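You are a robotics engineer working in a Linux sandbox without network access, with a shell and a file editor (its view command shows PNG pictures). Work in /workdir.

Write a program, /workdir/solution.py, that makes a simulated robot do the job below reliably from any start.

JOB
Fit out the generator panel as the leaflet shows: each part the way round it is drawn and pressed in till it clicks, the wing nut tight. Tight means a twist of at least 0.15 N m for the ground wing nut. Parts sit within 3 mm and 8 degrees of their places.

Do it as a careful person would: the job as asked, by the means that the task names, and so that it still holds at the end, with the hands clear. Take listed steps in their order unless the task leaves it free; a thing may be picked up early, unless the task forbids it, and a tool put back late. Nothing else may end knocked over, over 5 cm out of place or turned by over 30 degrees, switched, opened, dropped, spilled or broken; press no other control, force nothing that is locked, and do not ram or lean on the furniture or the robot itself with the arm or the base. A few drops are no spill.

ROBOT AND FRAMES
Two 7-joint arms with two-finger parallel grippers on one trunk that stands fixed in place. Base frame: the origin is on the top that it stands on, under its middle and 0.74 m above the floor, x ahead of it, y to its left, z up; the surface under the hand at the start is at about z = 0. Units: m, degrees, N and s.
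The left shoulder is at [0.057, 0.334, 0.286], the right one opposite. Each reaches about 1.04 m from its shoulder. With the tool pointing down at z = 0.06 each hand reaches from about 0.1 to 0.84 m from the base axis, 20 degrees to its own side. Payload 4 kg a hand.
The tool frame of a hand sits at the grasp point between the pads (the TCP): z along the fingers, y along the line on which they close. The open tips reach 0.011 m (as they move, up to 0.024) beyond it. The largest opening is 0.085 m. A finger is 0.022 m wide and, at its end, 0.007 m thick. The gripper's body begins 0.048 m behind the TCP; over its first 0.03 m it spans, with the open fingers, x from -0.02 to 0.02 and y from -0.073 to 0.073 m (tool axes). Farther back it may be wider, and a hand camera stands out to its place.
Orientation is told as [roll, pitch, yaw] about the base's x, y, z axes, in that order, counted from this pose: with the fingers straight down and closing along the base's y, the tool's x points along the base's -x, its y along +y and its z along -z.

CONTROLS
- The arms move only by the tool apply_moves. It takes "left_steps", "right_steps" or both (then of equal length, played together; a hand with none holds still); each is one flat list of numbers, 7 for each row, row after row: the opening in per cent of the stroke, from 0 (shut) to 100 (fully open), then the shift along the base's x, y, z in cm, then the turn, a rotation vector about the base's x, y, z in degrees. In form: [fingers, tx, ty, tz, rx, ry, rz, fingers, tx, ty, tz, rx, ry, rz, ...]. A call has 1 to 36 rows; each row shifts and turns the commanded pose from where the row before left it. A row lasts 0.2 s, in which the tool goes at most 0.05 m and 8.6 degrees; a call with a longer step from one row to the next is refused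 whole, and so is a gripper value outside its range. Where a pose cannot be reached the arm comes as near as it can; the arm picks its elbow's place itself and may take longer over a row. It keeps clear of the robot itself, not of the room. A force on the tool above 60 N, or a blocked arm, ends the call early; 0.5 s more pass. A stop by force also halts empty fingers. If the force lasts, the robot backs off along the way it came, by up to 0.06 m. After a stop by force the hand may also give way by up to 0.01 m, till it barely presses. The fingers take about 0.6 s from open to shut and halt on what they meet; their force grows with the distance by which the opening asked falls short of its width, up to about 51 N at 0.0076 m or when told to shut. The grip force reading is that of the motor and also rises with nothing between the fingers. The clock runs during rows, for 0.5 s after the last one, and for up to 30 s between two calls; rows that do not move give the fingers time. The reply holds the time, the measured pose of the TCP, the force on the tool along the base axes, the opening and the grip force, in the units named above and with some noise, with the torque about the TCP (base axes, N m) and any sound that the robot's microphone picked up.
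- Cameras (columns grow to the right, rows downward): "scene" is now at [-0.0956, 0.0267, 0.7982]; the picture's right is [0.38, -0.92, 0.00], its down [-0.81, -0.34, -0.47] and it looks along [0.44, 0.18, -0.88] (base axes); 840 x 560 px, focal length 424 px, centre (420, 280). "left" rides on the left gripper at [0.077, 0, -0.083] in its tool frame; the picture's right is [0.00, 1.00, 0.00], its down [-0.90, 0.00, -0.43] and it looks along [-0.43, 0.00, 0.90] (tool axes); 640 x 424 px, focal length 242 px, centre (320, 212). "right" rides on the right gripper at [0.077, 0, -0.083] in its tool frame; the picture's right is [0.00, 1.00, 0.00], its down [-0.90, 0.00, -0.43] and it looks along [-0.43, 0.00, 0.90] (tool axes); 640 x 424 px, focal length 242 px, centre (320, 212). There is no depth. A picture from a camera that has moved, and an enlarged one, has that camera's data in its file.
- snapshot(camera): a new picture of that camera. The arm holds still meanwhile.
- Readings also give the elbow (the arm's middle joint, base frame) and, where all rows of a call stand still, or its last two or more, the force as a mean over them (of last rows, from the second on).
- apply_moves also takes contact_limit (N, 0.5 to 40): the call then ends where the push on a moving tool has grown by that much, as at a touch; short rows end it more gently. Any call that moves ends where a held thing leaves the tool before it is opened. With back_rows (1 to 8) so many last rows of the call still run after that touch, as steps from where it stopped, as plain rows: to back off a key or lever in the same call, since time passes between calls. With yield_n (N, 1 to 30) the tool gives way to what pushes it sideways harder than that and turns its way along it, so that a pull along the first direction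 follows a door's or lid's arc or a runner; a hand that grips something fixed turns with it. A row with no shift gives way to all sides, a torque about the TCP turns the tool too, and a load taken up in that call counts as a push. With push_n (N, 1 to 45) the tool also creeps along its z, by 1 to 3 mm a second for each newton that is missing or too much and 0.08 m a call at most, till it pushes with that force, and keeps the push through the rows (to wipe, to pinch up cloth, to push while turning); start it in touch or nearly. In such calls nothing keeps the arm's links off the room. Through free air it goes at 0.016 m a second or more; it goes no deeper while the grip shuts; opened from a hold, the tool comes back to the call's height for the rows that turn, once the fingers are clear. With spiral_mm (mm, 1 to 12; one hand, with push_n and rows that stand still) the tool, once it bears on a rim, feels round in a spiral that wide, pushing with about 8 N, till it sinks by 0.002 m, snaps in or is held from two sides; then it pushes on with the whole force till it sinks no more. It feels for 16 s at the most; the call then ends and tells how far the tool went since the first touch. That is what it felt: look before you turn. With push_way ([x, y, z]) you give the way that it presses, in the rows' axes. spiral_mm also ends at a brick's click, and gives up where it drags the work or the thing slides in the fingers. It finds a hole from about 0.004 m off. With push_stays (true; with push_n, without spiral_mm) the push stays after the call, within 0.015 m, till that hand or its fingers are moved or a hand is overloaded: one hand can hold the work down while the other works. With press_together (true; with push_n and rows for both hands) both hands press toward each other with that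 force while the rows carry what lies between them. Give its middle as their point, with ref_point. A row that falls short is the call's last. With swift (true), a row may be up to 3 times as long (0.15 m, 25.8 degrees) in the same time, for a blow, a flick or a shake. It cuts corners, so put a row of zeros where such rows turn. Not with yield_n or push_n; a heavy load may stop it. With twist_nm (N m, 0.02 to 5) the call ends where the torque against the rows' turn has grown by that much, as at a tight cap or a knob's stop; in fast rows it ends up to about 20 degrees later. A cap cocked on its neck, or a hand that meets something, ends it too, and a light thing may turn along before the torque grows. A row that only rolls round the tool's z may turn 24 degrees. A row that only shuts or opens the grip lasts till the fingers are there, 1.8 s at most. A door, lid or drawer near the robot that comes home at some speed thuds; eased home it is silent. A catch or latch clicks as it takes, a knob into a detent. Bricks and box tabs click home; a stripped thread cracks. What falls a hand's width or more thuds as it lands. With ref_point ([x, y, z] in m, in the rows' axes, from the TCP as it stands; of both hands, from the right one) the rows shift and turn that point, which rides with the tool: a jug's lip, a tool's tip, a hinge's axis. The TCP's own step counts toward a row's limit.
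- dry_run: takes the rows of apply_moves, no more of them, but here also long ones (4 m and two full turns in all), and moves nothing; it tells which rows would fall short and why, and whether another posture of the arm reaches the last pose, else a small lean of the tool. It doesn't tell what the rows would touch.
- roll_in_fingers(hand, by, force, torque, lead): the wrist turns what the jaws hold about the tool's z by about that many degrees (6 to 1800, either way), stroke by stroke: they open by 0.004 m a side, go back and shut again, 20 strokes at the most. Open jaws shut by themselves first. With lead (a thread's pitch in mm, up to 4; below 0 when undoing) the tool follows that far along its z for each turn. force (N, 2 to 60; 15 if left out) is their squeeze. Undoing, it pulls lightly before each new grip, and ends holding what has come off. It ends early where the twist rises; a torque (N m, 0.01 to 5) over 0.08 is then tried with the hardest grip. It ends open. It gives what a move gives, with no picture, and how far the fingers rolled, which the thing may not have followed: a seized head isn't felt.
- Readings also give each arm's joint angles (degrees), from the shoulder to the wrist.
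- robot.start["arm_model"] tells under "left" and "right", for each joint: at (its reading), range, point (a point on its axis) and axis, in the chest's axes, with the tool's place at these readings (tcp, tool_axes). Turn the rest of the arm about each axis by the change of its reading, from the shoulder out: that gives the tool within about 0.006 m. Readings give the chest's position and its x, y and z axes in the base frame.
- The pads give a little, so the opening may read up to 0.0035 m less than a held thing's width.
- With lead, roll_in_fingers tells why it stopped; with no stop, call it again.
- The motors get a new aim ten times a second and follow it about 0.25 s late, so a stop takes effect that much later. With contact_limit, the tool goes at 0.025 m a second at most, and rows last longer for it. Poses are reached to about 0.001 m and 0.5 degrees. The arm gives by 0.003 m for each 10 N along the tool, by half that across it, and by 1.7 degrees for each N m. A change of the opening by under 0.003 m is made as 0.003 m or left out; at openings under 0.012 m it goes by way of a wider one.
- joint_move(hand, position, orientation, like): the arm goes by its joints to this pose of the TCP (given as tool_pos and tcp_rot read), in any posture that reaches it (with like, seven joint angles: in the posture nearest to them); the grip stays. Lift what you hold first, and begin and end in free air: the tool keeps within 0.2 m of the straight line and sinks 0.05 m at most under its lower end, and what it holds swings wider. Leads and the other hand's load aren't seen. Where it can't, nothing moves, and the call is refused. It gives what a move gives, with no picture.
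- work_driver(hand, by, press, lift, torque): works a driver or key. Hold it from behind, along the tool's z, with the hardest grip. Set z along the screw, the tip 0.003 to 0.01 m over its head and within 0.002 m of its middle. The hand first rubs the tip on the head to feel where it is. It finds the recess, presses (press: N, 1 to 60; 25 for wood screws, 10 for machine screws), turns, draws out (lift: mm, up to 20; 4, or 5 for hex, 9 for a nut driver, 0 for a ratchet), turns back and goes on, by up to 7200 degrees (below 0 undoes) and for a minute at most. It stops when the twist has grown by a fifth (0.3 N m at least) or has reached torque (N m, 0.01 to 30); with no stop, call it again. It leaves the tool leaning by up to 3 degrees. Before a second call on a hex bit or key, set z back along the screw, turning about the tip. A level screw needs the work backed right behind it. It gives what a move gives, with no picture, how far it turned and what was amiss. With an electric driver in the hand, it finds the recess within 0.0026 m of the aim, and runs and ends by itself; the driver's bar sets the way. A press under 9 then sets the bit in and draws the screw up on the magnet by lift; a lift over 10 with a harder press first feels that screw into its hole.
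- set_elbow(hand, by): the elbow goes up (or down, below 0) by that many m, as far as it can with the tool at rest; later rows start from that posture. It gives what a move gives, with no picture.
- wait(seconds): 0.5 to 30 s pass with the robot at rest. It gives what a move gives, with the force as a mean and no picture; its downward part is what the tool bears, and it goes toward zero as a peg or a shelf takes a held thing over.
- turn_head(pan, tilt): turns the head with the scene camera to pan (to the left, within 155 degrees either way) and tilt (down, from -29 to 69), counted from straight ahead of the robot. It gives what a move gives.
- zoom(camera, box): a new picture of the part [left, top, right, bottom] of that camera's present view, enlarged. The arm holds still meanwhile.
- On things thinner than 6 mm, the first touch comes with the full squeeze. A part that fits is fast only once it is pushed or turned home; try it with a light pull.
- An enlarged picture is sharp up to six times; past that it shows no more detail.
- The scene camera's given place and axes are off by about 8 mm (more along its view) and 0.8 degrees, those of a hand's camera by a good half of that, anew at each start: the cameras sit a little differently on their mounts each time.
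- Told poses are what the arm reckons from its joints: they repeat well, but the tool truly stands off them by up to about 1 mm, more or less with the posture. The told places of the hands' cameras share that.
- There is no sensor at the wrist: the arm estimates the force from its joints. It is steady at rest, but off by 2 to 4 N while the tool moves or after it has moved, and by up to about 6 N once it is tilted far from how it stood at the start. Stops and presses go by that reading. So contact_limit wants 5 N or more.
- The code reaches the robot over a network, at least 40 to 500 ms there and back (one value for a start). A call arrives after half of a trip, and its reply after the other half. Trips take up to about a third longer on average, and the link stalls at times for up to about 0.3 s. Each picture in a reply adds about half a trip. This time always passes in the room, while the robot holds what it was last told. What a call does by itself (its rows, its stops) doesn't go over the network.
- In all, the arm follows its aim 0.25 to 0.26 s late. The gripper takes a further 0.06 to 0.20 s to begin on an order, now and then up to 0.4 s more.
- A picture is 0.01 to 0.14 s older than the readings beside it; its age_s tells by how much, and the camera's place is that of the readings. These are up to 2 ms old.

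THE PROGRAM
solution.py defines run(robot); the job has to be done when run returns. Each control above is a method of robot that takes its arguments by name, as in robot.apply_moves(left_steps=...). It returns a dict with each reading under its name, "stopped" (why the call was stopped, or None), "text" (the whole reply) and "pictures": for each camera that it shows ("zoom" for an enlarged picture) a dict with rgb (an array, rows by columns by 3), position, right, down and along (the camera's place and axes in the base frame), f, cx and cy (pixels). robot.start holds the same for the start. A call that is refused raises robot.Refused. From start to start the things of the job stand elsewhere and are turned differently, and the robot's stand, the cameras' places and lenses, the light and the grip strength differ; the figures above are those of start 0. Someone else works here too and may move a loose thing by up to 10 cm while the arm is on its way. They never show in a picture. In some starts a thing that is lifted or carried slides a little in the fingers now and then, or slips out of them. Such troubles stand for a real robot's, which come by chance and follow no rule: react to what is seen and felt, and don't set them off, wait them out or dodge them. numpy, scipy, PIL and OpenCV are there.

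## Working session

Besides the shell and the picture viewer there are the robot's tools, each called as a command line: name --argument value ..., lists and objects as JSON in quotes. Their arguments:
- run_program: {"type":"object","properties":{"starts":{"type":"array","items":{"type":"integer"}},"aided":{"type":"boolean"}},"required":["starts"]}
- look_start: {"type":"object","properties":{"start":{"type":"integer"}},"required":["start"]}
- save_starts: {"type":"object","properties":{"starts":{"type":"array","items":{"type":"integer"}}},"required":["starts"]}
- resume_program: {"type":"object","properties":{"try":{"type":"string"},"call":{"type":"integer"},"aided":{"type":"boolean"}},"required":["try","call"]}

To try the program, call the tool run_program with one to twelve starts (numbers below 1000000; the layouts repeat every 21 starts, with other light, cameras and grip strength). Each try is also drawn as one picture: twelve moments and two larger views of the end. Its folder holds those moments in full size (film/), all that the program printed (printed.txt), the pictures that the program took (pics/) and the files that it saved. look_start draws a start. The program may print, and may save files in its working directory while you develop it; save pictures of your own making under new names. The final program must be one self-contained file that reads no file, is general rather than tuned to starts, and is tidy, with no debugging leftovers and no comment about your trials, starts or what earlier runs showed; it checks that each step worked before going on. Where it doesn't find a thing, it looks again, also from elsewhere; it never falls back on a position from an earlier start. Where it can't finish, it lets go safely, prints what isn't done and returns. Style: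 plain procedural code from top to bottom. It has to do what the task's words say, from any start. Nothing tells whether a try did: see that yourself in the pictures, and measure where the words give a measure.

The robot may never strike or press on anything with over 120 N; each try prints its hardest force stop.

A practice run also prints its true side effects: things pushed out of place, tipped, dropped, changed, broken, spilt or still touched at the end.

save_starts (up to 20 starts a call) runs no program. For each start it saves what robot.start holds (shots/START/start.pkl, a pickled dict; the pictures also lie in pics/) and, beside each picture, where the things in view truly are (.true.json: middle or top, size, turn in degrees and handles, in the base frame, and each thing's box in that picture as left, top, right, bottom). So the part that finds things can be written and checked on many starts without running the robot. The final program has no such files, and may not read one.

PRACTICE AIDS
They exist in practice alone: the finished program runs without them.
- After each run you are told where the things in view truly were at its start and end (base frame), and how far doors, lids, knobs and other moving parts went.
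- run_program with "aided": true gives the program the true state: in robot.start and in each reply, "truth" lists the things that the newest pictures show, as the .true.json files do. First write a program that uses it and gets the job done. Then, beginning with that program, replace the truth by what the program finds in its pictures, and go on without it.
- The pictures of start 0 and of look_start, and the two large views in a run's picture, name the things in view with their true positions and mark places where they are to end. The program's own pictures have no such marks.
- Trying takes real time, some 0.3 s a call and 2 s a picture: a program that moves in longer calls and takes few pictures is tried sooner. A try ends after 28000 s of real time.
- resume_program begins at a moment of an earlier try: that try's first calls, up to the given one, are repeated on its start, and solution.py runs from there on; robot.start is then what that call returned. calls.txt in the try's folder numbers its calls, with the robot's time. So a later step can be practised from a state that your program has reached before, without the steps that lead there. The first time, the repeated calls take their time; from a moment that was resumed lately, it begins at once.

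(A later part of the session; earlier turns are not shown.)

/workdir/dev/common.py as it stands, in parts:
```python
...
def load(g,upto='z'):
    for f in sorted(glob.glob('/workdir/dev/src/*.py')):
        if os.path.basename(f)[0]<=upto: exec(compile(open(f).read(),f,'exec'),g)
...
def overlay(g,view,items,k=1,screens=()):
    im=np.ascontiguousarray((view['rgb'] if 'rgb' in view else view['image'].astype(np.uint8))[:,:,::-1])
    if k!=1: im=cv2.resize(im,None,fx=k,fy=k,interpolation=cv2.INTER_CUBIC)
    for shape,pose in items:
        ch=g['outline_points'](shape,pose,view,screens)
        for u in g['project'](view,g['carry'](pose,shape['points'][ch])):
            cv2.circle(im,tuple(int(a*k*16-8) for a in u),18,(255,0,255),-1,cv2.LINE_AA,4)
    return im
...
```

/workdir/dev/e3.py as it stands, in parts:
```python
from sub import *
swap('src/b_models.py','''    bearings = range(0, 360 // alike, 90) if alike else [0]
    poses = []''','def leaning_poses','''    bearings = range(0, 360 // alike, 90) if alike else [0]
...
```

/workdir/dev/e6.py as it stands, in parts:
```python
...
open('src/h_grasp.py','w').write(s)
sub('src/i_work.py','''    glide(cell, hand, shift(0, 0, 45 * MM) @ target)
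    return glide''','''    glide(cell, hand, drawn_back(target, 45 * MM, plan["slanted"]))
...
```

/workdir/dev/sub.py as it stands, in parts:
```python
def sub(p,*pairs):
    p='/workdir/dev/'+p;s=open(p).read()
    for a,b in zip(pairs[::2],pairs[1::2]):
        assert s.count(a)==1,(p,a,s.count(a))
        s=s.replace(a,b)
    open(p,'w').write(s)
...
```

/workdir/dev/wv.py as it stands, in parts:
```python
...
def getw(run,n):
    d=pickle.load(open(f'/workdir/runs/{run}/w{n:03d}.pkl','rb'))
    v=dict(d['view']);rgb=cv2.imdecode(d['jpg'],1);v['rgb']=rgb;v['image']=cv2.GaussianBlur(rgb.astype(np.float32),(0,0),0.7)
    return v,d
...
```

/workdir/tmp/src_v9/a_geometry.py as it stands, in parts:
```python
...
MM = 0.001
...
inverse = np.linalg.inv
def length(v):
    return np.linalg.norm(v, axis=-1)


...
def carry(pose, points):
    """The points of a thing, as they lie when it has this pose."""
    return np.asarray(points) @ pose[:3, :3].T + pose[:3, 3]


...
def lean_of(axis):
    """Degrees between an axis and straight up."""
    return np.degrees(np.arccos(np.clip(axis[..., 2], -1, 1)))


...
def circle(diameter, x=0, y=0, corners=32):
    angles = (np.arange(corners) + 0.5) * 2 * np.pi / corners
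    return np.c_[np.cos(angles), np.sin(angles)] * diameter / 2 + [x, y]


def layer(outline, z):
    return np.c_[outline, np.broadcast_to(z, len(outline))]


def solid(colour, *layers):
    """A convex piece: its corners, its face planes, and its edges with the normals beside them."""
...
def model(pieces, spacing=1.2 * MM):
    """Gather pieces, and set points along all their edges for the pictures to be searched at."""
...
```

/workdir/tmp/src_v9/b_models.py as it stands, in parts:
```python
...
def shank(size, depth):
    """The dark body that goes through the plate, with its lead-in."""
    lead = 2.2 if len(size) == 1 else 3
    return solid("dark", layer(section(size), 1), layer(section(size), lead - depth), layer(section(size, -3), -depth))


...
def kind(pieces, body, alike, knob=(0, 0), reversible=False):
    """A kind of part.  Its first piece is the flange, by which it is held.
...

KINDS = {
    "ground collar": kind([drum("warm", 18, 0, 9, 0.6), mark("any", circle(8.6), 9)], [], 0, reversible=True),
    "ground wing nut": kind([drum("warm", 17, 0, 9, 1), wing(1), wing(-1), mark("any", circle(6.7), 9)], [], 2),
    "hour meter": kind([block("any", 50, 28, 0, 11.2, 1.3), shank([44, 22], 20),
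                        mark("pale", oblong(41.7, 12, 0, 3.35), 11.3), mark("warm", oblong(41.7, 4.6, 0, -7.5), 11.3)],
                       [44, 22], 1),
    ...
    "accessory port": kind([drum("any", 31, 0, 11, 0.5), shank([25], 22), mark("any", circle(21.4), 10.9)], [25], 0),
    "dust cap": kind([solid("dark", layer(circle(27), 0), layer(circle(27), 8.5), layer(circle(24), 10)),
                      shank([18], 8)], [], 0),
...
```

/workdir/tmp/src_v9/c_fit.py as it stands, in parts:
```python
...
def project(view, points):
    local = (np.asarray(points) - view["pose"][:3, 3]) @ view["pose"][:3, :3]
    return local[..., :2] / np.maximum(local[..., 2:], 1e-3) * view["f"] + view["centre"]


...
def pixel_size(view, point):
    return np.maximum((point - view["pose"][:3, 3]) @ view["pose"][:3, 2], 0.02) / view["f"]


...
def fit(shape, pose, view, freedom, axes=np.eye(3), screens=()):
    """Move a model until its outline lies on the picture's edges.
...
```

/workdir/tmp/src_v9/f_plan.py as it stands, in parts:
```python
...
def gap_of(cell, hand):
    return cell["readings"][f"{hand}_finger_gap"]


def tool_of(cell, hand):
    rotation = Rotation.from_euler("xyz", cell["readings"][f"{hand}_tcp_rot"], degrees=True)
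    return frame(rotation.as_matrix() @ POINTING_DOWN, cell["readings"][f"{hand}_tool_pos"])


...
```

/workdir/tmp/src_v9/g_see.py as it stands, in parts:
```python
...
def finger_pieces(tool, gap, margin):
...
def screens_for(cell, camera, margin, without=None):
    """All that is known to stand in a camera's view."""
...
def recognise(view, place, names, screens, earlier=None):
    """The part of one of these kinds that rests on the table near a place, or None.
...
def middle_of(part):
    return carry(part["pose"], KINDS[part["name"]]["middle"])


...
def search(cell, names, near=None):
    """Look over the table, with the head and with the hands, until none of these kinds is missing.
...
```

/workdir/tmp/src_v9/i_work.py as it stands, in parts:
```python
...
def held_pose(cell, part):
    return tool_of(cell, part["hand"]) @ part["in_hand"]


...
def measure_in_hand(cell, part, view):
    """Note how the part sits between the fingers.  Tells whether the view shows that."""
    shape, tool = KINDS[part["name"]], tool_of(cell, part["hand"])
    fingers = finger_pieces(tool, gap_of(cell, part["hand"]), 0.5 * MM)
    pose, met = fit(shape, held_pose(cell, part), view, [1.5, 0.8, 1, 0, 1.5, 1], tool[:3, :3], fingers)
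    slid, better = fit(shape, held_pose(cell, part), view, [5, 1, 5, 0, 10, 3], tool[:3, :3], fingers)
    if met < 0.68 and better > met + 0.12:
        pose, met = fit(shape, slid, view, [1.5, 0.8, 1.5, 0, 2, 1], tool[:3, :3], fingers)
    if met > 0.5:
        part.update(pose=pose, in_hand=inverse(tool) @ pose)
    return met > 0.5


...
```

```bash
cd /workdir/dev; cat wv.py; cat t_inh.py; python3 - <<'EOF'
import glob,re,numpy as np,collections
tot=collections.Counter();
for f in sorted(glob.glob('/workdir/runs/0[2-3]*/log.txt')):
    for l in open(f):
        m=re.search(r'in hand (w\d+) (\w+) \[(.*?)\] \[(.*?)\] (.*?) at .*true (.*?) d \[(.*?)\] yaw \S+ tilt (\S+)',l)
        if not m: continue
        off,rot,d=[np.array(m[k].split(),float) for k in (3,4,7)]
        tot[m[5]]+=1
        if np.linalg.norm(d)>2.8 or np.linalg.norm(off)>3 or np.linalg.norm(rot)>5: print(f.split('/')[-2],m[1],m[2][0],m[5][:10],'off',off,'rot',rot,'err',d,'tilt',m[8])
print(tot)
EOF
```

```text
# helpers for the saved views
from common import *
load(globals())
def getw(run,n):
    d=pickle.load(open(f'/workdir/runs/{run}/w{n:03d}.pkl','rb'))
    v=dict(d['view']);rgb=cv2.imdecode(d['jpg'],1);v['rgb']=rgb;v['image']=cv2.GaussianBlur(rgb.astype(np.float32),(0,0),0.7)
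    return v,d
if __name__=='__main__':
    ims=[];labs=[]
    for a in sys.argv[3:]:
        if '_' in a: run=a;continue
        v,d=getw(run,int(a))
        ims.append(overlay(globals(),v,[(KINDS[p['name']],p['pose']) for p in d['cell']['parts'] if p['state']!='held']) if os.environ.get('OV') else np.ascontiguousarray(v['rgb'][:,:,::-1]));labs.append(run[-9:]+' '+a+' '+d['camera'])
    mont(ims,int(sys.argv[1]),int(sys.argv[2]),'/workdir/tmp/m.png',labs)
from t_col import *
rows=[]
for run in [os.path.basename(r) for r in sorted(glob.glob('/workdir/runs/016*'))]:
    for l in open(f'/workdir/runs/{run}/printed.txt'):
        m=re.search(r'in hand w(\d+) ',l)
        if not m: continue
        v,d=getw(run,int(m[1]));cell=cellof(d,v);part=[p for p in cell['parts'] if p['state']=='held'][0];tool=tool_of(cell,part['hand'])
        sh=KINDS[part['name']];T=held_pose(cell,part)
        t=min([t for t in cell['readings']['truth'] if t['name']==part['name']],key=lambda t:length(t['centre']-T[:3,3]))
        fingers = finger_pieces(tool, gap_of(cell, part["hand"]), 0.5 * MM)
        ln=lambda P:seen_spans(sh,P,v,outline_points(sh,P,v,fingers)).sum()*1000
        A,a=fit(sh,T,v,[1.5,0.8,1,0,1.5,1],tool[:3,:3],fingers)
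        B,b=fit(sh,T,v,[5,1,5,0,10,3],tool[:3,:3],fingers);B,b2=fit(sh,B,v,[1.5,0.8,1.5,0,2,1],tool[:3,:3],fingers)
        e=lambda P:((carry(P,sh['middle'])-t['centre'])@tool[:3,:3]*1000).round(1)
        rows.append((a,b,length(e(T)),length(e(A)),length(e(B))))
        if b>a+0.04 or a<0.62 or length(e(A))>2.3: print(run[-7:],m[1],part['name'][:14].ljust(14),'%.2f %.2f len %.0f %.0f'%(a,b,ln(A),ln(B)),e(T),e(A),e(B),'lean %.0f %.0f true %s'%(lean_of(A[:3,2]),lean_of(B[:3,2]),t['tilt']))
rows=np.array(rows);print(len(rows),np.median(rows,0),np.percentile(rows,90,0))
021_start12 w032 F ground col off [0. 0. 0.] rot [ 0.  0. -0.] err [-1.3  0.9 69.5] tilt 0
021_start12 w269 F volt meter off [0. 0. 0.] rot [0. 0. 0.] err [-17.9 -39.3  45.5] tilt 0
021_start12 w292 F square out off [ 0. -0.  0.] rot [-0.  0.  0.] err [-60.9  51.4  36.8] tilt 180
021_start12 w327 F reset brea off [-0.  0.  0.] rot [0. 0. 0.] err [-3.6  0.7 58.8] tilt 17
021_start12 w350 F accessory  off [0. 0. 0.] rot [ 0.  0. -0.] err [ 2.9  4.8 54.7] tilt 47
021_start12 w363 F dust cap off [0. 0. 0.] rot [0. 0. 0.] err [-0.5 -0.1 69.2] tilt 0
021_start15 w052 F engine swi off [0. 0. 0.] rot [0. 0. 0.] err [-0.6 65.2 75.7] tilt 0
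021_start15 w073 F orange pil off [-0. -0.  0.] rot [-0.  0.  0.] err [-0.1 65.8 48.9] tilt 0
021_start15 w173 F square out off [ 0. -0.  0.] rot [-0.  0.  0.] err [ 8.9 19.8 47.9] tilt 0
021_start15 w396 T dust cap off [-1.5  0.5 -3.2] rot [-0.7  1.2  0. ] err [-1.2 -0.  -1.9] tilt 0
021_start16 w033 F hour meter off [0. 0. 0.] rot [0. 0. 0.] err [-1.5  0.  58.3] tilt 13
021_start16 w044 F volt meter off [0. 0. 0.] rot [0. 0. 0.] err [51.7 53.9 68. ] tilt 0
021_start16 w062 F engine swi off [0. 0. 0.] rot [-0. -0.  0.] err [44.2 46.8 75.9] tilt 0
021_start16 w072 T engine swi off [-0.  -0.9 -3.5] rot [-0.  -0.5  0.3] err [ 0.   0.6 -0.9] tilt 0
021_start16 w093 F reset brea off [-0.  0.  0.] rot [0. 0. 0.] err [15.7  9.8 58.2] tilt 79
021_start16 w121 F reset brea off [-0.  0.  0.] rot [0. 0. 0.] err [-37.8  -4.6  52. ] tilt 0
021_start16 w139 T dust cap off [-0.5 -1.6 -2.8] rot [-1.8  1.   0. ] err [-0.9 -2.6 -1.1] tilt 0
021_start2 w035 F ground win off [0. 0. 0.] rot [0. 0. 0.] err [-0.2  0.8 82.5] tilt 0
021_start2 w089 F volt meter off [0. 0. 0.] rot [0. 0. 0.] err [-15.4  32.6  45.9] tilt 0
021_start2 w102 T engine swi off [-2.8 -0.2  1.7] rot [-0.3  1.4 -0.4] err [-0.7  0.3 -0.5] tilt 2
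021_start2 w110 F green pilo off [0. 0. 0.] rot [0. 0. 0.] err [62.2  0.6 74.9] tilt 0
021_start2 w189 T dust cap off [-1.   1.5 -2.4] rot [ 1.1 -0.  -0. ] err [-0.5  1.9 -1.1] tilt 0
021_start3 w045 F ground win off [0. 0. 0.] rot [0. 0. 0.] err [-0.5  0.6 82.5] tilt 0
021_start3 w287 F hour meter off [0. 0. 0.] rot [0. 0. 0.] err [ 1.1 -1.3 59.6] tilt 11
021_start3 w300 F volt meter off [0. 0. 0.] rot [0. 0. 0.] err [ 1.  75.4 67.3] tilt 0
021_start3 w308 F engine swi off [0. 0. 0.] rot [-0. -0.  0.] err [ 4.  -4.4 55.1] tilt 27
021_start3 w381 F square out off [ 0. -0.  0.] rot [-0.  0.  0.] err [-7.8 -1.7 50.3] tilt 50
021_start3 w400 F square out off [-0.  0.  0.] rot [0. 0. 0.] err [-3.8 -4.4 -2.1] tilt 19
021_start3 w401 F square out off [-0.  0.  0.] rot [0. 0. 0.] err [-3.1 -4.6 -2.6] tilt 18
021_start3 w402 F square out off [-0.  0.  0.] rot [0. 0. 0.] err [-3.4 -5.1 -2.5] tilt 19
021_start3 w403 F square out off [-0.  0.  0.] rot [0. 0. 0.] err [-5.7 -1.6 -2.5] tilt 18
021_start3 w417 F reset brea off [0. 0. 0.] rot [0. 0. 0.] err [-39.4  48.4  58. ] tilt 79
021_start3 w438 F round outl off [0. 0. 0.] rot [ 0.  0. -0.] err [ 3.4  4.3 51.1] tilt 40
021_start7 w029 F ground col off [-0. -0.  0.] rot [ 0.  0. -0.] err [ 88.4  41.6 108.3] tilt 180
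021_start7 w147 F hour meter off [0. 0. 0.] rot [0. 0. 0.] err [  9.8 -39.8  53.6] tilt 80
021_start7 w173 F volt meter off [ 0. -0.  0.] rot [-0.  0.  0.] err [ 9.1 25.8 45.9] tilt 0
021_start7 w184 F engine swi off [0. 0. 0.] rot [-0. -0.  0.] err [-17.1  19.2  52.1] tilt 0
021_start7 w221 F square out off [ 0. -0.  0.] rot [-0.  0.  0.] err [-34.8  -9.2  47. ] tilt 0
021_start7 w241 F reset brea off [-0.  0.  0.] rot [0. 0. 0.] err [  0.5 -54.7  74.9] tilt 0
022_start10 w029 F ground col off [0. 0. 0.] rot [ 0.  0. -0.] err [ -5.8  77.2 109.9] tilt 0
022_start10 w043 T ground win off [ 2.2 -0.4  0.7] rot [ 0.   0.5 -0.2] err [  7.9 -18.1  82.9] tilt 90
022_start10 w213 F green pilo off [0. 0. 0.] rot [0. 0. 0.] err [-15.3 -25.3  57.6] tilt 0
022_start10 w222 T orange pil off [-2.2 -2.1  0.1] rot [ 0.4 -0.3  0.1] err [0.5 1.5 0.3] tilt 0
022_start10 w225 F square out off [ 0. -0.  0.] rot [-0.  0.  0.] err [ 0.9  1.3 57.7] tilt 35
022_start10 w257 T reset brea off [ 0.4  0.3 -6.7] rot [-0.  -0.4  0.1] err [ 0.  -0.6 -0.5] tilt 0
022_start10 w266 F reset brea off [-0.  0.  0.] rot [0. 0. 0.] err [-1.8 -1.  66.9] tilt 90
022_start10 w279 T reset brea off [-0.8  1.8  2.6] rot [ 0.5  0.1 -0.3] err [ 0.9 -0.3  0.1] tilt 1
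022_start10 w286 F accessory  off [0. 0. 0.] rot [0. 0. 0.] err [ -1.5 -57.8  64.1] tilt 0
022_start10 w311 F dust cap off [0. 0. 0.] rot [0. 0. 0.] err [-1.2  1.3 86.3] tilt 0
022_start10 w342 T dust cap off [-1.3 -0.2 -1.7] rot [-1.3  2.2  0. ] err [-2.  -1.2 -1.6] tilt 1
022_start19 w036 F volt meter off [-0.  0.  0.] rot [0. 0. 0.] err [-3.9 -1.6 48.6] tilt 37
022_start19 w060 F orange pil off [0. 0. 0.] rot [ 0.  0. -0.] err [ 0.7  2.5 60.3] tilt 78
022_start19 w101 F reset brea off [-0.  0.  0.] rot [0. 0. 0.] err [-53.2  -0.7  74.8] tilt 0
022_start19 w243 F dust cap off [0. 0. 0.] rot [0. 0. 0.] err [ 1.  -0.6 87. ] tilt 0
022_start20 w062 F green pilo off [0. 0. 0.] rot [ 0.  0. -0.] err [28.9  9.9 57.2] tilt 0
022_start20 w118 F round outl off [0. 0. 0.] rot [ 0.  0. -0.] err [62.   0.7 62.8] tilt 0
022_start4 w042 F hour meter off [0. 0. 0.] rot [0. 0. 0.] err [28.5 92.7 52.8] tilt 80
022_start4 w105 F engine swi off [0. 0. 0.] rot [-0. -0.  0.] err [-64.7   0.6  75.8] tilt 0
022_start4 w130 F square out off [0. 0. 0.] rot [0. 0. 0.] err [ 0.3 -2.3 57.5] tilt 35
022_start4 w139 T square out off [-1.2  0.7 -3.9] rot [-0.   0.1  0.1] err [0.3 1.5 0.5] tilt 0
022_start4 w145 T reset brea off [2.  0.7 0. ] rot [-0.2 -6.5  0. ] err [ 1.  -0.5 -0.1] tilt 73
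022_start4 w150 F reset brea off [-0.  0.  0.] rot [0. 0. 0.] err [  0.8 -71.2  68.8] tilt 0
022_start4 w166 F dust cap off [0. 0. 0.] rot [ 0. -0.  0.] err [ 20.1 -27.5  70. ] tilt 57
022_start6 w038 F ground win off [0. 0. 0.] rot [0. 0. 0.] err [-0.5  1.9 64.6] tilt 0
022_start6 w099 T ground win off [-2.6  0.5 -1.5] rot [-0.   1.   0.2] err [-0.9 -0.   0.4] tilt 1
022_start6 w135 F green pilo off [0. 0. 0.] rot [0. 0. 0.] err [-44.7 -42.9  74.5] tilt 0
022_start6 w226 T green pilo off [ 2.7  1.4 -0.4] rot [-0.9 -1.2  0.3] err [-1.2  0.3  0.5] tilt 73
022_start6 w235 F orange pil off [0. 0. 0.] rot [ 0.  0. -0.] err [ 7.2 -3.2 57.3] tilt 0
022_start6 w289 F reset brea off [-0.  0.  0.] rot [0. 0. 0.] err [-39.1 -38.3  73.6] tilt 0
022_start6 w359 T dust cap off [-1.6  0.2 -1.9] rot [ 0.9  1.5 -0.1] err [-1.9 -2.8 -1. ] tilt 0
022_start6 w373 T dust cap off [ 1.4 -1.9 -1.6] rot [-1.8 -1.   0. ] err [-0.8 -3.  -2.6] tilt 1
022_start6 w394 T dust cap off [ 0.1 -1.  -2.7] rot [-1.9 -0.  -0. ] err [-1.  -2.9 -1.6] tilt 1
022_start9 w027 F ground col off [0. 0. 0.] rot [0. 0. 0.] err [ 1.3 -0.5 69.6] tilt 0
022_start9 w319 F hour meter off [0. 0. 0.] rot [0. 0. 0.] err [ 90.3 -31.9  49.7] tilt 0
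022_start9 w347 F engine swi off [0. 0. 0.] rot [-0. -0.  0.] err [ 0.5  0.  68.3] tilt 0
022_start9 w356 F green pilo off [0. 0. 0.] rot [ 0. -0. -0.] err [  1.  -19.4  59.9] tilt 90
022_start9 w374 T green pilo off [3.8 0.5 0.3] rot [ 0.5 -1.8 -0.5] err [1.4 1.7 0.8] tilt 2
022_start9 w392 F square out off [-0. -0. -0.] rot [ 0. -0.  0.] err [-25.6 -19.1  47.5] tilt 0
022_start9 w429 F round outl off [0. 0. 0.] rot [0. 0. 0.] err [-28.2  25.8  44.8] tilt 0
022_start9 w438 F accessory  off [0. 0. 0.] rot [ 0.  0. -0.] err [-59.1   0.   64.9] tilt 0
022_start9 w461 T dust cap off [ 1.1  1.  -2.7] rot [1.5 0.  0. ] err [-0.   1.4 -1.2] tilt 1
023_start22 w094 T dust cap off [-1.8  0.9 -1.6] rot [ 1.3  2.3 -0. ] err [-1.8  1.7 -1.9] tilt 0
023_start23 w062 T engine swi off [-2.8  0.3  2.2] rot [-0.1  0.7 -0.1] err [-2.7  1.6  0.4] tilt 1
023_start23 w087 T reset brea off [ 0.6 -0.7  0.4] rot [ 0.  -0.3 -0.1] err [-3.   0.9 -0.4] tilt 1
023_start23 w107 T dust cap off [ 0.2  2.2 -2.7] rot [ 2. -0.  0.] err [-0.2  2.3 -2.7] tilt 1
023_start24 w047 T green pilo off [-1.1 -0.9 -0. ] rot [0.1 0.3 0.2] err [-0.3 -2.8 -0.7] tilt 0
023_start25 w071 T square out off [ 0.7  0.4 -4.8] rot [ 0.  -0.2  0.1] err [ 0.9 -0.4  0.8] tilt 0
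023_start26 w085 T reset brea off [2.6 1.5 1. ] rot [-0.3 -0.4  0.3] err [-0.9 -1.5  0.2] tilt 1
023_start26 w094 T reset brea off [-0.2  2.5 -3.4] rot [ 3.  -0.1  0.1] err [-1.1  0.5 -0.5] tilt 4
023_start26 w109 T dust cap off [-1.4 -4.6 -3.5] rot [-8.1  4.9  0.7] err [-3.2 -3.7 -3.7] tilt 0
023_start28 w055 T reset brea off [2.7 0.7 1.5] rot [-0.3 -0.5  0.6] err [-0.1  0.9 -0.5] tilt 1
023_start29 w056 T square out off [ 0.6  2.8 -1. ] rot [0.1 0.1 0.2] err [ 0.5 -1.  -0.1] tilt 0
023_start30 w091 T dust cap off [-0.5  1.6 -2.8] rot [2.  1.2 0. ] err [-0.9  1.1 -2.3] tilt 0
023_start31 w084 T dust cap off [ 0.1  1.9 -2.4] rot [ 2. -0. -0.] err [-0.3  2.7 -2.4] tilt 0
024_start33 w078 T dust cap off [-1.8  0.2 -2.3] rot [1.  1.7 0.1] err [-1.5  2.  -2.2] tilt 1
024_start35 w034 T ground win off [3.2 0.9 0.1] rot [ 0.   0.1 -0.5] err [ 0.2 -0.4 -0.9] tilt 0
024_start35 w077 T reset brea off [1.1 1.3 0.2] rot [-0.1 -0.6  0.2] err [ 2.  -2.2 -0.5] tilt 1
024_start35 w087 T dust cap off [-0.9 -1.9 -1.9] rot [-0.7  1.2  0. ] err [ 1.8 -2.5 -1.7] tilt 0
024_start36 w032 T ground win off [-1.6 -0.4 -0.8] rot [-0. -1. -6.] err [ 0.3 -1.2 -0.5] tilt 0
024_start37 w077 T round outl off [ 3.  -0.2 -0.2] rot [-0.1  0.1 -0.3] err [ 1.5 -1.4  0.1] tilt 0
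024_start39 w121 T dust cap off [-0.9 -1.  -1.5] rot [-2.2 -0.   0.1] err [-0.4 -2.1 -2.9] tilt 0
024_start44 w046 T engine swi off [-2.8  0.5  2.7] rot [-0.1  0.4 -0.2] err [-1.7  0.4 -0.1] tilt 0
024_start44 w085 T dust cap off [ 0.1  2.7 -1.2] rot [ 2.8 -0.   0. ] err [-0.3  3.  -2.1] tilt 0
024_start53 w079 T dust cap off [-0.8  0.3 -2.8] rot [1.8 1.1 0. ] err [ 0.2  1.4 -2.6] tilt 0
026_start36 w095 T dust cap off [-0.1 -1.7 -2.5] rot [-0.5  0.9 -0. ] err [-0.5 -2.3 -1.5] tilt 0
026_start40 w088 T dust cap off [ 0.4 -1.4 -2.5] rot [-2.2 -0.   0. ] err [-0.9 -1.3 -2.4] tilt 0
026_start42 w073 T reset brea off [ 1.3 -0.1 -0.2] rot [ 0.1  0.8 -0.1] err [2.8 0.6 0.7] tilt 1
026_start42 w095 T dust cap off [-2.3 -4.9 -5. ] rot [-8.7  5.  -0.2] err [ 0.3 -4.5 -6.2] tilt 0
026_start48 w102 T dust cap off [ 1.5  0.1 -1.7] rot [-1.8 -1.   0. ] err [ 2.1  0.2 -2.5] tilt 0
026_start57 w085 T dust cap off [-0.7 -2.6 -2.6] rot [-0.9  0.5  0. ] err [ 0.4 -2.  -2.2] tilt 0
026_start69 w091 T dust cap off [ 1.4 -1.5 -1.9] rot [-1.6 -0.9 -0. ] err [-0.9 -2.8 -1.9] tilt 1
026_start74 w059 T square out off [ 0.5  0.6 -7. ] rot [ 1.7  0.  -0.1] err [ 0.9 -1.6 -0.3] tilt 2
026_start78 w093 T dust cap off [-0.6 -0.9 -2.2] rot [-2.3  1.3 -0.1] err [-0.1 -2.3 -1.8] tilt 0
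031_start100 w087 T reset brea off [ 2.4  0.  -3.9] rot [ 0.   2.1 -0. ] err [ 0.  -0.5 -0.7] tilt 2
031_start100 w097 T dust cap off [-0.6 -2.4 -1.4] rot [-2.2  1.3  0.1] err [ 0.8 -3.  -1.6] tilt 0
031_start101 w096 T dust cap off [-0.7 -0.3 -2.1] rot [ 0.3  0.2 -0.3] err [-1.7  0.5 -2.4] tilt 0
031_start103 w094 T dust cap off [-1.1 -1.8 -2.2] rot [-1.4 -0.  -0. ] err [-0.7  0.9 -2.5] tilt 0
031_start104 w094 T dust cap off [-0.5  0.7 -3.1] rot [-0.   1.   0.1] err [-0.7  0.4 -4.1] tilt 0
031_start106 w087 T dust cap off [-2.4  1.1 -2.6] rot [ 1.2  2.  -0. ] err [-0.7  0.8 -1.8] tilt 0
031_start108 w083 T dust cap off [-1.3  1.  -2.4] rot [1.9 0.  0. ] err [-1.6  0.3 -2.4] tilt 0
038_start1021 w069 T square out off [ 0.2 -1.7 -2.5] rot [-0.1  0.1  0.3] err [-0.7 -0.3 -0.1] tilt 0
038_start1021 w093 T dust cap off [-2.  -4.7 -5.5] rot [-7.5  4.2 -0.5] err [-2.6 -5.3 -5.4] tilt 0
Counter({'reset breaker': 210, 'square outlet': 136, 'engine switch': 100, 'ground wing nut': 74, 'green pilot light': 72, 'orange pilot light': 71, 'dust cap': 70, 'volt meter': 67, 'accessory port': 66, 'hour meter': 64, 'ground collar': 60, 'round outlet': 59})
```

```bash
cd /workdir/dev; grep -n "def cellof" -A12 t_col.py; cat > t_cap3.py <<'EOF'
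from wv import *
import re
def cellof(d,v):
    cell=d['cell'];return cell
def capviews(pat='0[2-3]*',name='dust cap'):
    for f in sorted(glob.glob(f'/workdir/runs/{pat}/log.txt')):
        run=f.split('/')[-2]
        for l in open(f):
            m=re.search(r'in hand w(\d+) (\w+) .*\] %s at .*true %s d \[(.*?)\]'%(name,name),l)
            if m and length(np.array(m[3].split(),float))<15 and os.path.exists(f'/workdir/runs/{run}/w{int(m[1]):03d}.pkl'): yield run,int(m[1])
def setup(run,n):
    v,d=getw(run,n);cell=d['cell'];part=[p for p in cell['parts'] if p['state']=='held'][0]
    tool=tool_of(cell,part['hand']);T=tool@inverse(part['grasp'])
    t=min([t for t in cell['readings']['truth'] if t['name']==part['name']],key=lambda t:length(t['centre']-T[:3,3]))
    return v,cell,part,tool,T,t,finger_pieces(tool,gap_of(cell,part['hand']),0.5*MM)
if __name__=='__main__':
    ims=[];labs=[]
    for run,n in [('038_start1021',93),('026_start42',95),('031_start104',94),('031_start100',97)]:
        v,cell,part,tool,T,t,fingers=setup(run,n);sh=KINDS['dust cap']
        part['in_hand']=inverse(part['grasp']);measure_in_hand(cell,part,v)
        c=project(v,carry(T,sh['middle'])).astype(int);r=int(0.026/pixel_size(v,T[:3,3]))
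        w=dict(v,rgb=np.uint8(255*(v['rgb']/255.)**0.5))
        for it in ([],[(sh,T)],[(sh,part['pose'])]):
            im=overlay(globals(),w,it,1,fingers);ims.append(np.ascontiguousarray(im[max(c[1]-r,0):c[1]+r,max(c[0]-r,0):c[0]+r]));labs.append(run)
    ims=[cv2.resize(i,(330,330)) for i in ims]
    cv2.imwrite('/workdir/tmp/m.png',np.hstack([np.vstack(ims[k:k+3]) for k in range(0,12,3)]))
EOF
python3 t_cap3.py
```

```text
4:def cellof(d,v):
5-    c=d['cell'];c['wide']={k:dict(w,image=np.zeros(w['image'].shape[:2]+(3,),np.float32)) for k,w in c['wide'].items()};return c
6-def truepose(t,SGN=0):
7-    sh=KINDS[t['name']]
8-    for rest in sh['rests']:
9-        if abs(lean_of(rest[:3,2])-t['tilt'])>8 or (t['tilt']>5 and (rest[2,0]*SGN<0.5 if SGN else rest[2,0]<0.5)): continue
10-        T=turn(Z,t['yaw']-np.degrees(np.arctan2(rest[1,0],rest[0,0])))@rest
11-        T[:2,3]+=np.array(t['centre'][:2])-carry(T,sh['middle'])[:2]
12-        return T
13-def examines(run):
14-    seen=set()
15-    for l in open(glob.glob(f'/workdir/runs/{run}/log.txt')[0] if os.path.exists(f'/workdir/runs/{run}/log.txt') else f'/workdir/runs/{run}/printed.txt'):
16-        m=re.search(r'recognise w(\d+) (\[.*?\]) (None)?',l)
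```

View /workdir/tmp/m.png

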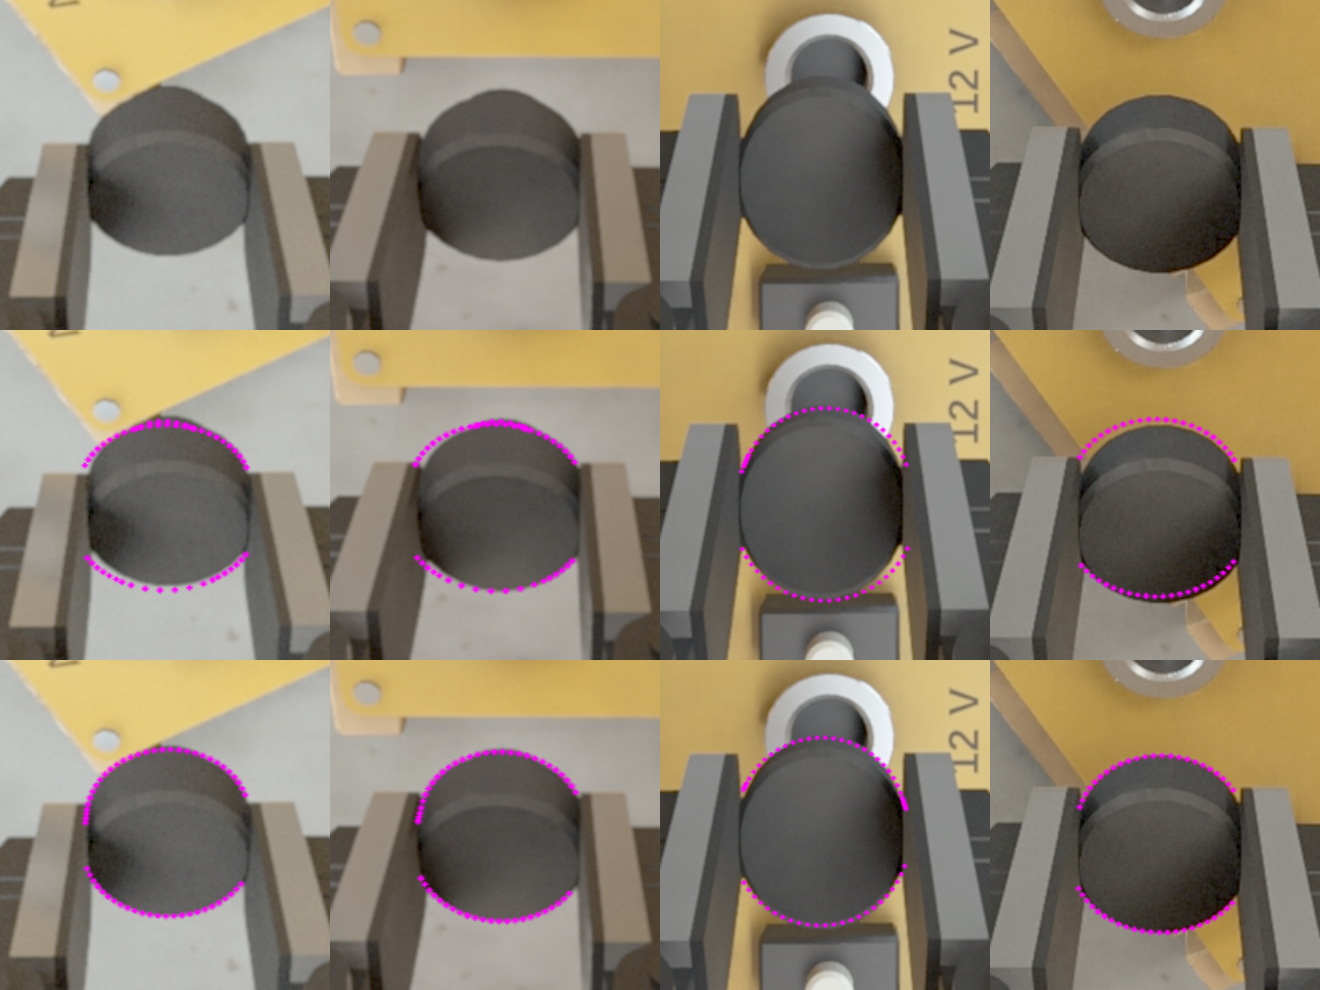

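```bash
cd /workdir/dev; python3 - <<'EOF'
import json
for t in json.load(open('/workdir/shots/0/pics/000_scene.true.json'))['things']:
    if t['name'] in('dust cap','accessory port','green pilot light','round outlet'): print({k:t[k] for k in ('name','size','centre','tilt')})
EOF
cat > t_cap4.py <<'EOF'
from t_cap3 import *
S=[setup(*a) for a in capviews()];print(len(S))
print('gap',np.percentile([gap_of(c,p['hand']) for _,c,p,*_ in S],[5,50,95]))
def cap(D,tb,bb,d,lead,H=10,dep=8):
    return model([solid("dark", layer(circle(D-2*bb), 0), layer(circle(D), bb), layer(circle(D), H-tb), layer(circle(D-2*tb), H)),
        solid("dark", layer(circle(d), 1), layer(circle(d), lead - dep), layer(circle(d-2*lead), -dep))])
def score(p):
    sh=cap(*p);r=[]
    for v,cell,part,tool,T,t,fingers in S[::2]:
        P,m=fit(sh,T,v,[1.0,0.8,0.5,0,0.5,0],tool[:3,:3],fingers);r.append([m,*((carry(P,sh['middle'])-t['centre'])@tool[:3,:3]*1000)])
    r=np.array(r);print(p,r.mean(0).round(3),r.std(0).round(2),flush=True);return r[:,0].mean()
for p in [(27,1.5,0.01,18,1.8),(26,1.2,0.01,18,1.8),(26,1.2,1.2,18,1.8),(26,1.2,1.2,20,1.5),(26,1.2,0.01,20,1.5),(26.5,1.2,1.2,19,1.5),(27,1.5,1.5,19,1.5),(27,1.5,1.5,20,1.5),(26,1.2,1.2,19,1.5),(26,1.2,1.2,19,0.5),(25.5,1.2,0.5,19,1.5)]: score(p)
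EOF
OMP_NUM_THREADS=1 python3 t_cap4.py
```

```text
{'name': 'round outlet', 'size': [0.05, 0.05, 0.037], 'centre': [0.484, -0.103, 0.019], 'tilt': 0}
{'name': 'accessory port', 'size': [0.031, 0.031, 0.033], 'centre': [0.367, -0.235, 0.017], 'tilt': 0}
{'name': 'green pilot light', 'size': [0.022, 0.022, 0.025], 'centre': [0.368, 0.572, 0.013], 'tilt': 0}
{'name': 'dust cap', 'size': [0.027, 0.027, 0.018], 'centre': [0.165, -0.091, 0.009], 'tilt': 0}
60
gap [0.0248 0.0255 0.0257]
(27, 1.5, 0.01, 18, 1.8) [ 0.693 -0.673  0.341  0.485] [0.09 0.93 0.71 0.66]
(26, 1.2, 0.01, 18, 1.8) [ 0.746  0.189  0.32  -0.532] [0.07 0.9  0.75 0.76]
(26, 1.2, 1.2, 18, 1.8) [ 0.625  0.81   0.306 -1.007] [0.07 0.99 0.73 0.98]
(26, 1.2, 1.2, 20, 1.5) [ 0.533 -0.088  0.284 -0.266] [0.05 1.17 0.73 0.95]
(26, 1.2, 0.01, 20, 1.5) [ 0.684 -0.023  0.348 -0.314] [0.08 0.97 0.8  0.82]
(26.5, 1.2, 1.2, 19, 1.5) [ 0.653  0.16   0.302 -0.281] [0.07 0.87 0.76 0.86]
(27, 1.5, 1.5, 19, 1.5) [ 0.647 -0.005  0.358 -0.093] [0.07 0.84 0.78 0.86]
(27, 1.5, 1.5, 20, 1.5) [ 0.59  -0.074  0.322 -0.026] [0.07 0.95 0.72 0.84]
(26, 1.2, 1.2, 19, 1.5) [ 0.591  0.325  0.336 -0.64 ] [0.05 1.05 0.75 1.02]
(26, 1.2, 1.2, 19, 0.5) [ 0.53  -0.004  0.322 -0.344] [0.06 1.28 0.76 0.99]
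(25.5, 1.2, 0.5, 19, 1.5) [ 0.589  0.402  0.352 -0.88 ] [0.07 1.07 0.76 1.12]
```

```bash
cd /workdir/dev; cat > t_cap4.py <<'EOF'
from t_cap3 import *
S=[setup(*a) for a in capviews()][int(sys.argv[1])::2]
def cap(D,D0,tb,H,d,lead,lw,dep):
    return model([solid("dark", layer(circle(D0), 0), layer(circle(D), H-tb), layer(circle(D-2*tb), H)),
        solid("dark", layer(circle(d), 1), layer(circle(d), lead - dep), layer(circle(d-2*lw), -dep))])
def score(p,show=False):
    sh=cap(*p);r=[]
    for v,cell,part,tool,T,t,fingers in S:
        P,m=fit(sh,T,v,[1.0,0.8,0.4,0,0.5,0],tool[:3,:3],fingers);r.append([m,*((carry(P,sh['middle'])-t['centre'])@tool[:3,:3]*1000)])
    r=np.array(r)
    if show: print(np.round(p,2),r.mean(0).round(3),r.std(0).round(2),flush=True)
    return r[:,0].mean()
p=np.array([26.4,26.4,1.2,10,18,1.8,1.5,8]);best=score(p,1)
for st in (0.5,0.3,0.3,0.15):
    for k in range(8):
        for s in (st,-st):
            ok=False
            while True:
                q=p.copy();q[k]+=s
                if q.min()<0.05: break
                b=score(q)
                if b<=best+0.001: break
                p,best,ok=q,b,True
            if ok: break
    score(p,1)
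EOF
export OMP_NUM_THREADS=1 OPENBLAS_NUM_THREADS=1; (python3 t_cap4.py 0 > ../tmp/o1.txt & python3 t_cap4.py 1 > ../tmp/o2.txt; wait); cat ../tmp/o1.txt ../tmp/o2.txt
```

```text
[26.4 26.4  1.2 10.  18.   1.8  1.5  8. ] [ 0.739 -0.268  0.299  0.055] [0.08 0.89 0.75 0.66]
[26.4 25.9  0.7 10.  17.5  1.3  1.5  8. ] [ 0.759 -0.133  0.309  0.318] [0.08 0.95 0.76 0.71]
[25.8 25.9  0.4 10.  17.2  1.3  1.5  8. ] [ 0.784 -0.066  0.318  0.171] [0.08 0.95 0.76 0.72]
[25.5 25.9  0.4 10.3 17.2  1.3  1.5  8. ] [ 0.789 -0.109  0.316  0.157] [0.08 0.99 0.76 0.75]
[24.9 25.9  0.1 10.3 17.2  1.3  1.5  8. ] [ 0.803 -0.073  0.323  0.029] [0.09 0.97 0.76 0.78]
[26.4 26.4  1.2 10.  18.   1.8  1.5  8. ] [ 0.741 -0.101  0.18   0.089] [0.11 1.04 0.79 0.58]
[26.4 25.9  0.7 10.  18.   1.8  1.5  8. ] [0.758 0.063 0.169 0.306] [0.12 1.03 0.76 0.7 ]
[25.8 25.9  0.4 10.  18.   1.8  1.5  8. ] [0.766 0.096 0.172 0.214] [0.13 1.03 0.77 0.68]
[25.2 26.2  0.1 10.  18.   1.8  1.5  8. ] [ 0.782 -0.078  0.184  0.305] [0.12 1.02 0.79 0.67]
[24.75 26.05  0.1  10.15 18.    1.8   1.5   8.  ] [ 0.796  0.071  0.161 -0.025] [0.12 1.   0.78 0.61]
```

```bash
cd /workdir/dev; cat > t_cap5.py <<'EOF'
from t_cap3 import *
A=list(capviews());S=[setup(*a) for a in A]
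def cap(D,D0,top,H,d):
    return kind([solid("dark", layer(circle(D0), 0), layer(circle(D), H), layer(circle(top), 10)), shank([d], 8)],[],0)
for p in [(27,27,24,8.5,18),(26.4,26.4,24,8.8,18),(26.2,26.2,24,8.8,18),(26,26,24,9,18),(26,26,24,9,19),(26.2,26.2,24.4,9,18.5)][int(sys.argv[1])::2]:
    KINDS['dust cap']=sh=cap(*p);r=[]
    for v,cell,part,tool,T,t,fingers in S:
        part['in_hand']=inverse(part['grasp']);ok=measure_in_hand(cell,part,v);P=held_pose(cell,part)
        e=(carry(P,sh['middle'])-t['centre'])*1000
        r.append([ok,*(e@tool[:3,:3]),length(e[:2]),length(e),lean_of((inverse(T)@P)[:3,2])])
    r=np.array(r);print(p,'mean',r.mean(0).round(2),'max',np.abs(r).max(0).round(1),'n>2.5',(r[:,4]>2.5).sum(),flush=True)
if sys.argv[1]=='0':
    r=np.array([(carry(T,sh['middle'])-t['centre'])*1000 for v,cell,part,tool,T,t,fingers in S]);print('unmeasured',length(r[:,:2]).mean(),length(r[:,:2]).max(),r[:,2].mean())
EOF
export OMP_NUM_THREADS=1 OPENBLAS_NUM_THREADS=1; (python3 t_cap5.py 0 > ../tmp/o1.txt & python3 t_cap5.py 1 > ../tmp/o2.txt; wait); cat ../tmp/o1.txt ../tmp/o2.txt
```

```text
(27, 27, 24, 8.5, 18) mean [ 0.97 -1.41  0.23  1.62  1.8   2.69  2.04] max [ 1.   4.6  1.8  7.   5.9  8.  10. ] n>2.5 11
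(26.2, 26.2, 24, 8.8, 18) mean [ 0.97 -0.25  0.21  0.16  1.14  1.4   1.82] max [1.  2.1 1.8 2.  2.3 2.3 3.3] n>2.5 0
(26, 26, 24, 9, 19) mean [ 0.97 -0.24  0.21  0.23  1.13  1.39  2.03] max [1.  2.9 1.8 1.8 3.3 3.3 3.2] n>2.5 1
unmeasured 0.901345607258955 2.2676448519988237 0.17881034392200046
(26.4, 26.4, 24, 8.8, 18) mean [ 0.97 -0.61  0.22  0.65  1.3   1.71  1.85] max [1.  3.3 1.8 4.7 4.2 5.7 8. ] n>2.5 3
(26, 26, 24, 9, 18) mean [ 0.97 -0.08  0.21  0.03  1.11  1.36  1.78] max [1.  2.1 1.8 1.7 2.1 2.6 3.2] n>2.5 0
(26.2, 26.2, 24.4, 9, 18.5) mean [ 0.97 -0.49  0.22  0.6   1.2   1.55  1.7 ] max [1.  2.7 1.8 2.2 3.  3.  3. ] n>2.5 1
```

```bash
cd /workdir/dev; python3 - <<'EOF'
from sub import *
sub('src/b_models.py','layer(circle(27), 0), layer(circle(27), 8.5), layer(circle(24), 10)','layer(circle(26), 0), layer(circle(26), 9), layer(circle(24), 10)')
EOF
cat > t_bias.py <<'EOF'
from t_cap3 import *
for name in list(KINDS)[int(sys.argv[1])::2]:
    r=[];sh=KINDS[name]
    for run,n in capviews('0[23][3-8,1]*',name):
        if run[:3] in('021','022'): continue
        v,cell,part,tool,T,t,fingers=setup(run,n)
        if part['name']!=name or t['tilt']>10: continue
        ok=measure_in_hand(cell,part,v);P=held_pose(cell,part)
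        e=(carry(P,sh['middle'])-t['centre'])*1000
        r.append([ok,*(e@tool[:3,:3]),length(e[:2]),length(e),abs(lean_of(P[:3,2])-t['tilt'])])
    r=np.array(r);print(name.ljust(18),len(r),'mean',r.mean(0).round(2),'max',np.abs(r).max(0).round(1)[1:],'n>2.5',(r[:,4]>2.5).sum(),flush=True)
EOF
cat > t_cap6.py <<'EOF'
# the cap on the table: old model against new
from t_col import *
new=KINDS['dust cap'];old=kind([solid("dark", layer(circle(27), 0), layer(circle(27), 8.5), layer(circle(24), 10)), shank([18], 8)],[],0)
R=[]
for f in sorted(glob.glob('/workdir/runs/0[23][3-8,1]*/log.txt')):
    run=f.split('/')[-2]
    for l in open(f):
        m=re.search(r'recognise w(\d+) \[(.*?)\] dust cap at.*true dust cap',l)
        if not m or not os.path.exists(f'/workdir/runs/{run}/w{int(m[1]):03d}.pkl'): continue
        v,d=getw(run,int(m[1]));cell=cellof(d,v);cell['parts']=[p for p in cell['parts'] if p['name']!='dust cap']
        place=np.array(m[2].split(),float)/1000;t=[t for t in cell['readings']['truth'] if t['name']=='dust cap'][0];row=[d['camera']=='scene']
        for sh in (old,new):
            KINDS['dust cap']=sh;p=recognise(v,place,['dust cap'],screens_for(cell,d['camera'],1*MM))
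            row+=[p['met'],length((middle_of(p)-t['centre'])[:2])*1000,abs(lean_of(p['pose'][:3,2])-t['tilt'])>20] if p else [np.nan]*3
        R.append(row)
R=np.array(R,float)
for s in (0,1): print(s,(R[:,0]==s).sum(),np.nanmean(R[R[:,0]==s],0).round(2),np.isnan(R[R[:,0]==s]).sum(0))
EOF
export OMP_NUM_THREADS=1 OPENBLAS_NUM_THREADS=1; (python3 t_bias.py 0 > ../tmp/o1.txt & python3 t_bias.py 1 > ../tmp/o2.txt; wait); cat ../tmp/o1.txt ../tmp/o2.txt; timeout 400 python3 t_cap6.py
```

```text
ground collar      45 mean [ 1.    0.18  0.21 -0.09  1.08  1.24  0.43] max [1.9 1.7 1.1 2.2 2.2 1.5] n>2.5 0
hour meter         46 mean [ 1.   -0.13  0.06  0.4   0.98  1.1   0.34] max [2.2 2.  1.2 2.2 2.4 0.9] n>2.5 0
engine switch      69 mean [ 1.   -0.05  0.04  0.43  1.05  1.18  0.34] max [2.8 1.7 2.1 3.1 3.2 0.8] n>2.5 1
orange pilot light 51 mean [1.   0.19 0.28 0.21 1.02 1.15 0.66] max [1.6 1.8 1.2 1.9 2.  2.4] n>2.5 0
reset breaker      119 mean [ 1.   -0.19  0.27  0.55  1.17  1.33  0.47] max [2.5 2.  2.1 3.1 3.1 1.9] n>2.5 5
accessory port     49 mean [ 1.   -0.06  0.21  0.16  1.18  1.3   0.49] max [2.  2.3 1.4 2.6 2.7 1.7] n>2.5 1
ground wing nut    58 mean [1.   0.12 0.17 0.18 0.98 1.17 0.74] max [2.3 1.9 1.9 2.3 2.4 2.1] n>2.5 0
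volt meter         47 mean [ 1.   -0.22 -0.01  0.42  1.11  1.25  0.35] max [2.5 1.7 1.3 2.7 2.7 0.9] n>2.5 1
green pilot light  47 mean [1.   0.15 0.2  0.37 1.03 1.17 0.55] max [2.  1.6 1.7 2.8 2.9 1.3] n>2.5 1
square outlet      100 mean [ 1.   -0.04 -0.11  0.07  1.01  1.11  0.32] max [2.3 1.9 1.5 2.3 2.3 0.9] n>2.5 0
round outlet       44 mean [ 1.   -0.02  0.3  -0.01  1.07  1.15  0.31] max [1.8 1.8 0.9 2.4 2.4 0.8] n>2.5 0
dust cap           45 mean [1.   0.09 0.35 0.08 1.09 1.32 1.7 ] max [1.7 1.8 1.7 2.1 2.6 3.2] n>2.5 0
0 78 [0.   0.82 0.85 0.   0.63 1.04 0.  ] [ 0  0  0  0 61 61 61]
1 44 [1.   0.9  1.25 0.   0.62 1.63 0.12] [ 0  0  0  0 36 36 36]
```

```bash
cd /workdir/dev; python3 - <<'EOF'
from sub import *
sub('src/b_models.py','''    "dust cap": kind([solid("dark", layer(circle(26), 0), layer(circle(26), 9), layer(circle(24), 10)),
                      shank([18], 8)], [], 0),
}
''','''    "dust cap": dust_cap(27),
}
GRIPPED = {**KINDS, "dust cap": dust_cap(26)}  # the cap gives between the fingers
''','''KINDS = {
''','''def dust_cap(diameter):
    rim = [layer(circle(diameter), z) for z in (0, 22 - diameter / 2)]
    return kind([solid("dark", *rim, layer(circle(24), 10)), shank([18], 8)], [], 0)


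KINDS = {
''')
sub('src/i_work.py','''    shape, tool = KINDS[part["name"]], tool_of(cell, part["hand"])
    fingers''','''    shape, tool = GRIPPED[part["name"]], tool_of(cell, part["hand"])
    fingers''')
EOF
sed -i 's/for name in list(KINDS)\[int(sys.argv\[1\])::2\]:/for name in ["dust cap"]:/' t_bias.py; export OMP_NUM_THREADS=1 OPENBLAS_NUM_THREADS=1; (python3 t_bias.py 0 > ../tmp/o1.txt & timeout 400 python3 t_cap6.py > ../tmp/o2.txt; wait); cat ../tmp/o1.txt ../tmp/o2.txt; python3 build.py
```

```text
dust cap           45 mean [1.   0.09 0.35 0.08 1.09 1.32 1.7 ] max [1.7 1.8 1.7 2.1 2.6 3.2] n>2.5 0
0 78 [0.   0.82 0.85 0.   0.82 0.85 0.  ] [0 0 0 0 0 0 0]
1 44 [1.   0.9  1.25 0.   0.9  1.25 0.  ] [0 0 0 0 0 0 0]
2230 lines
```

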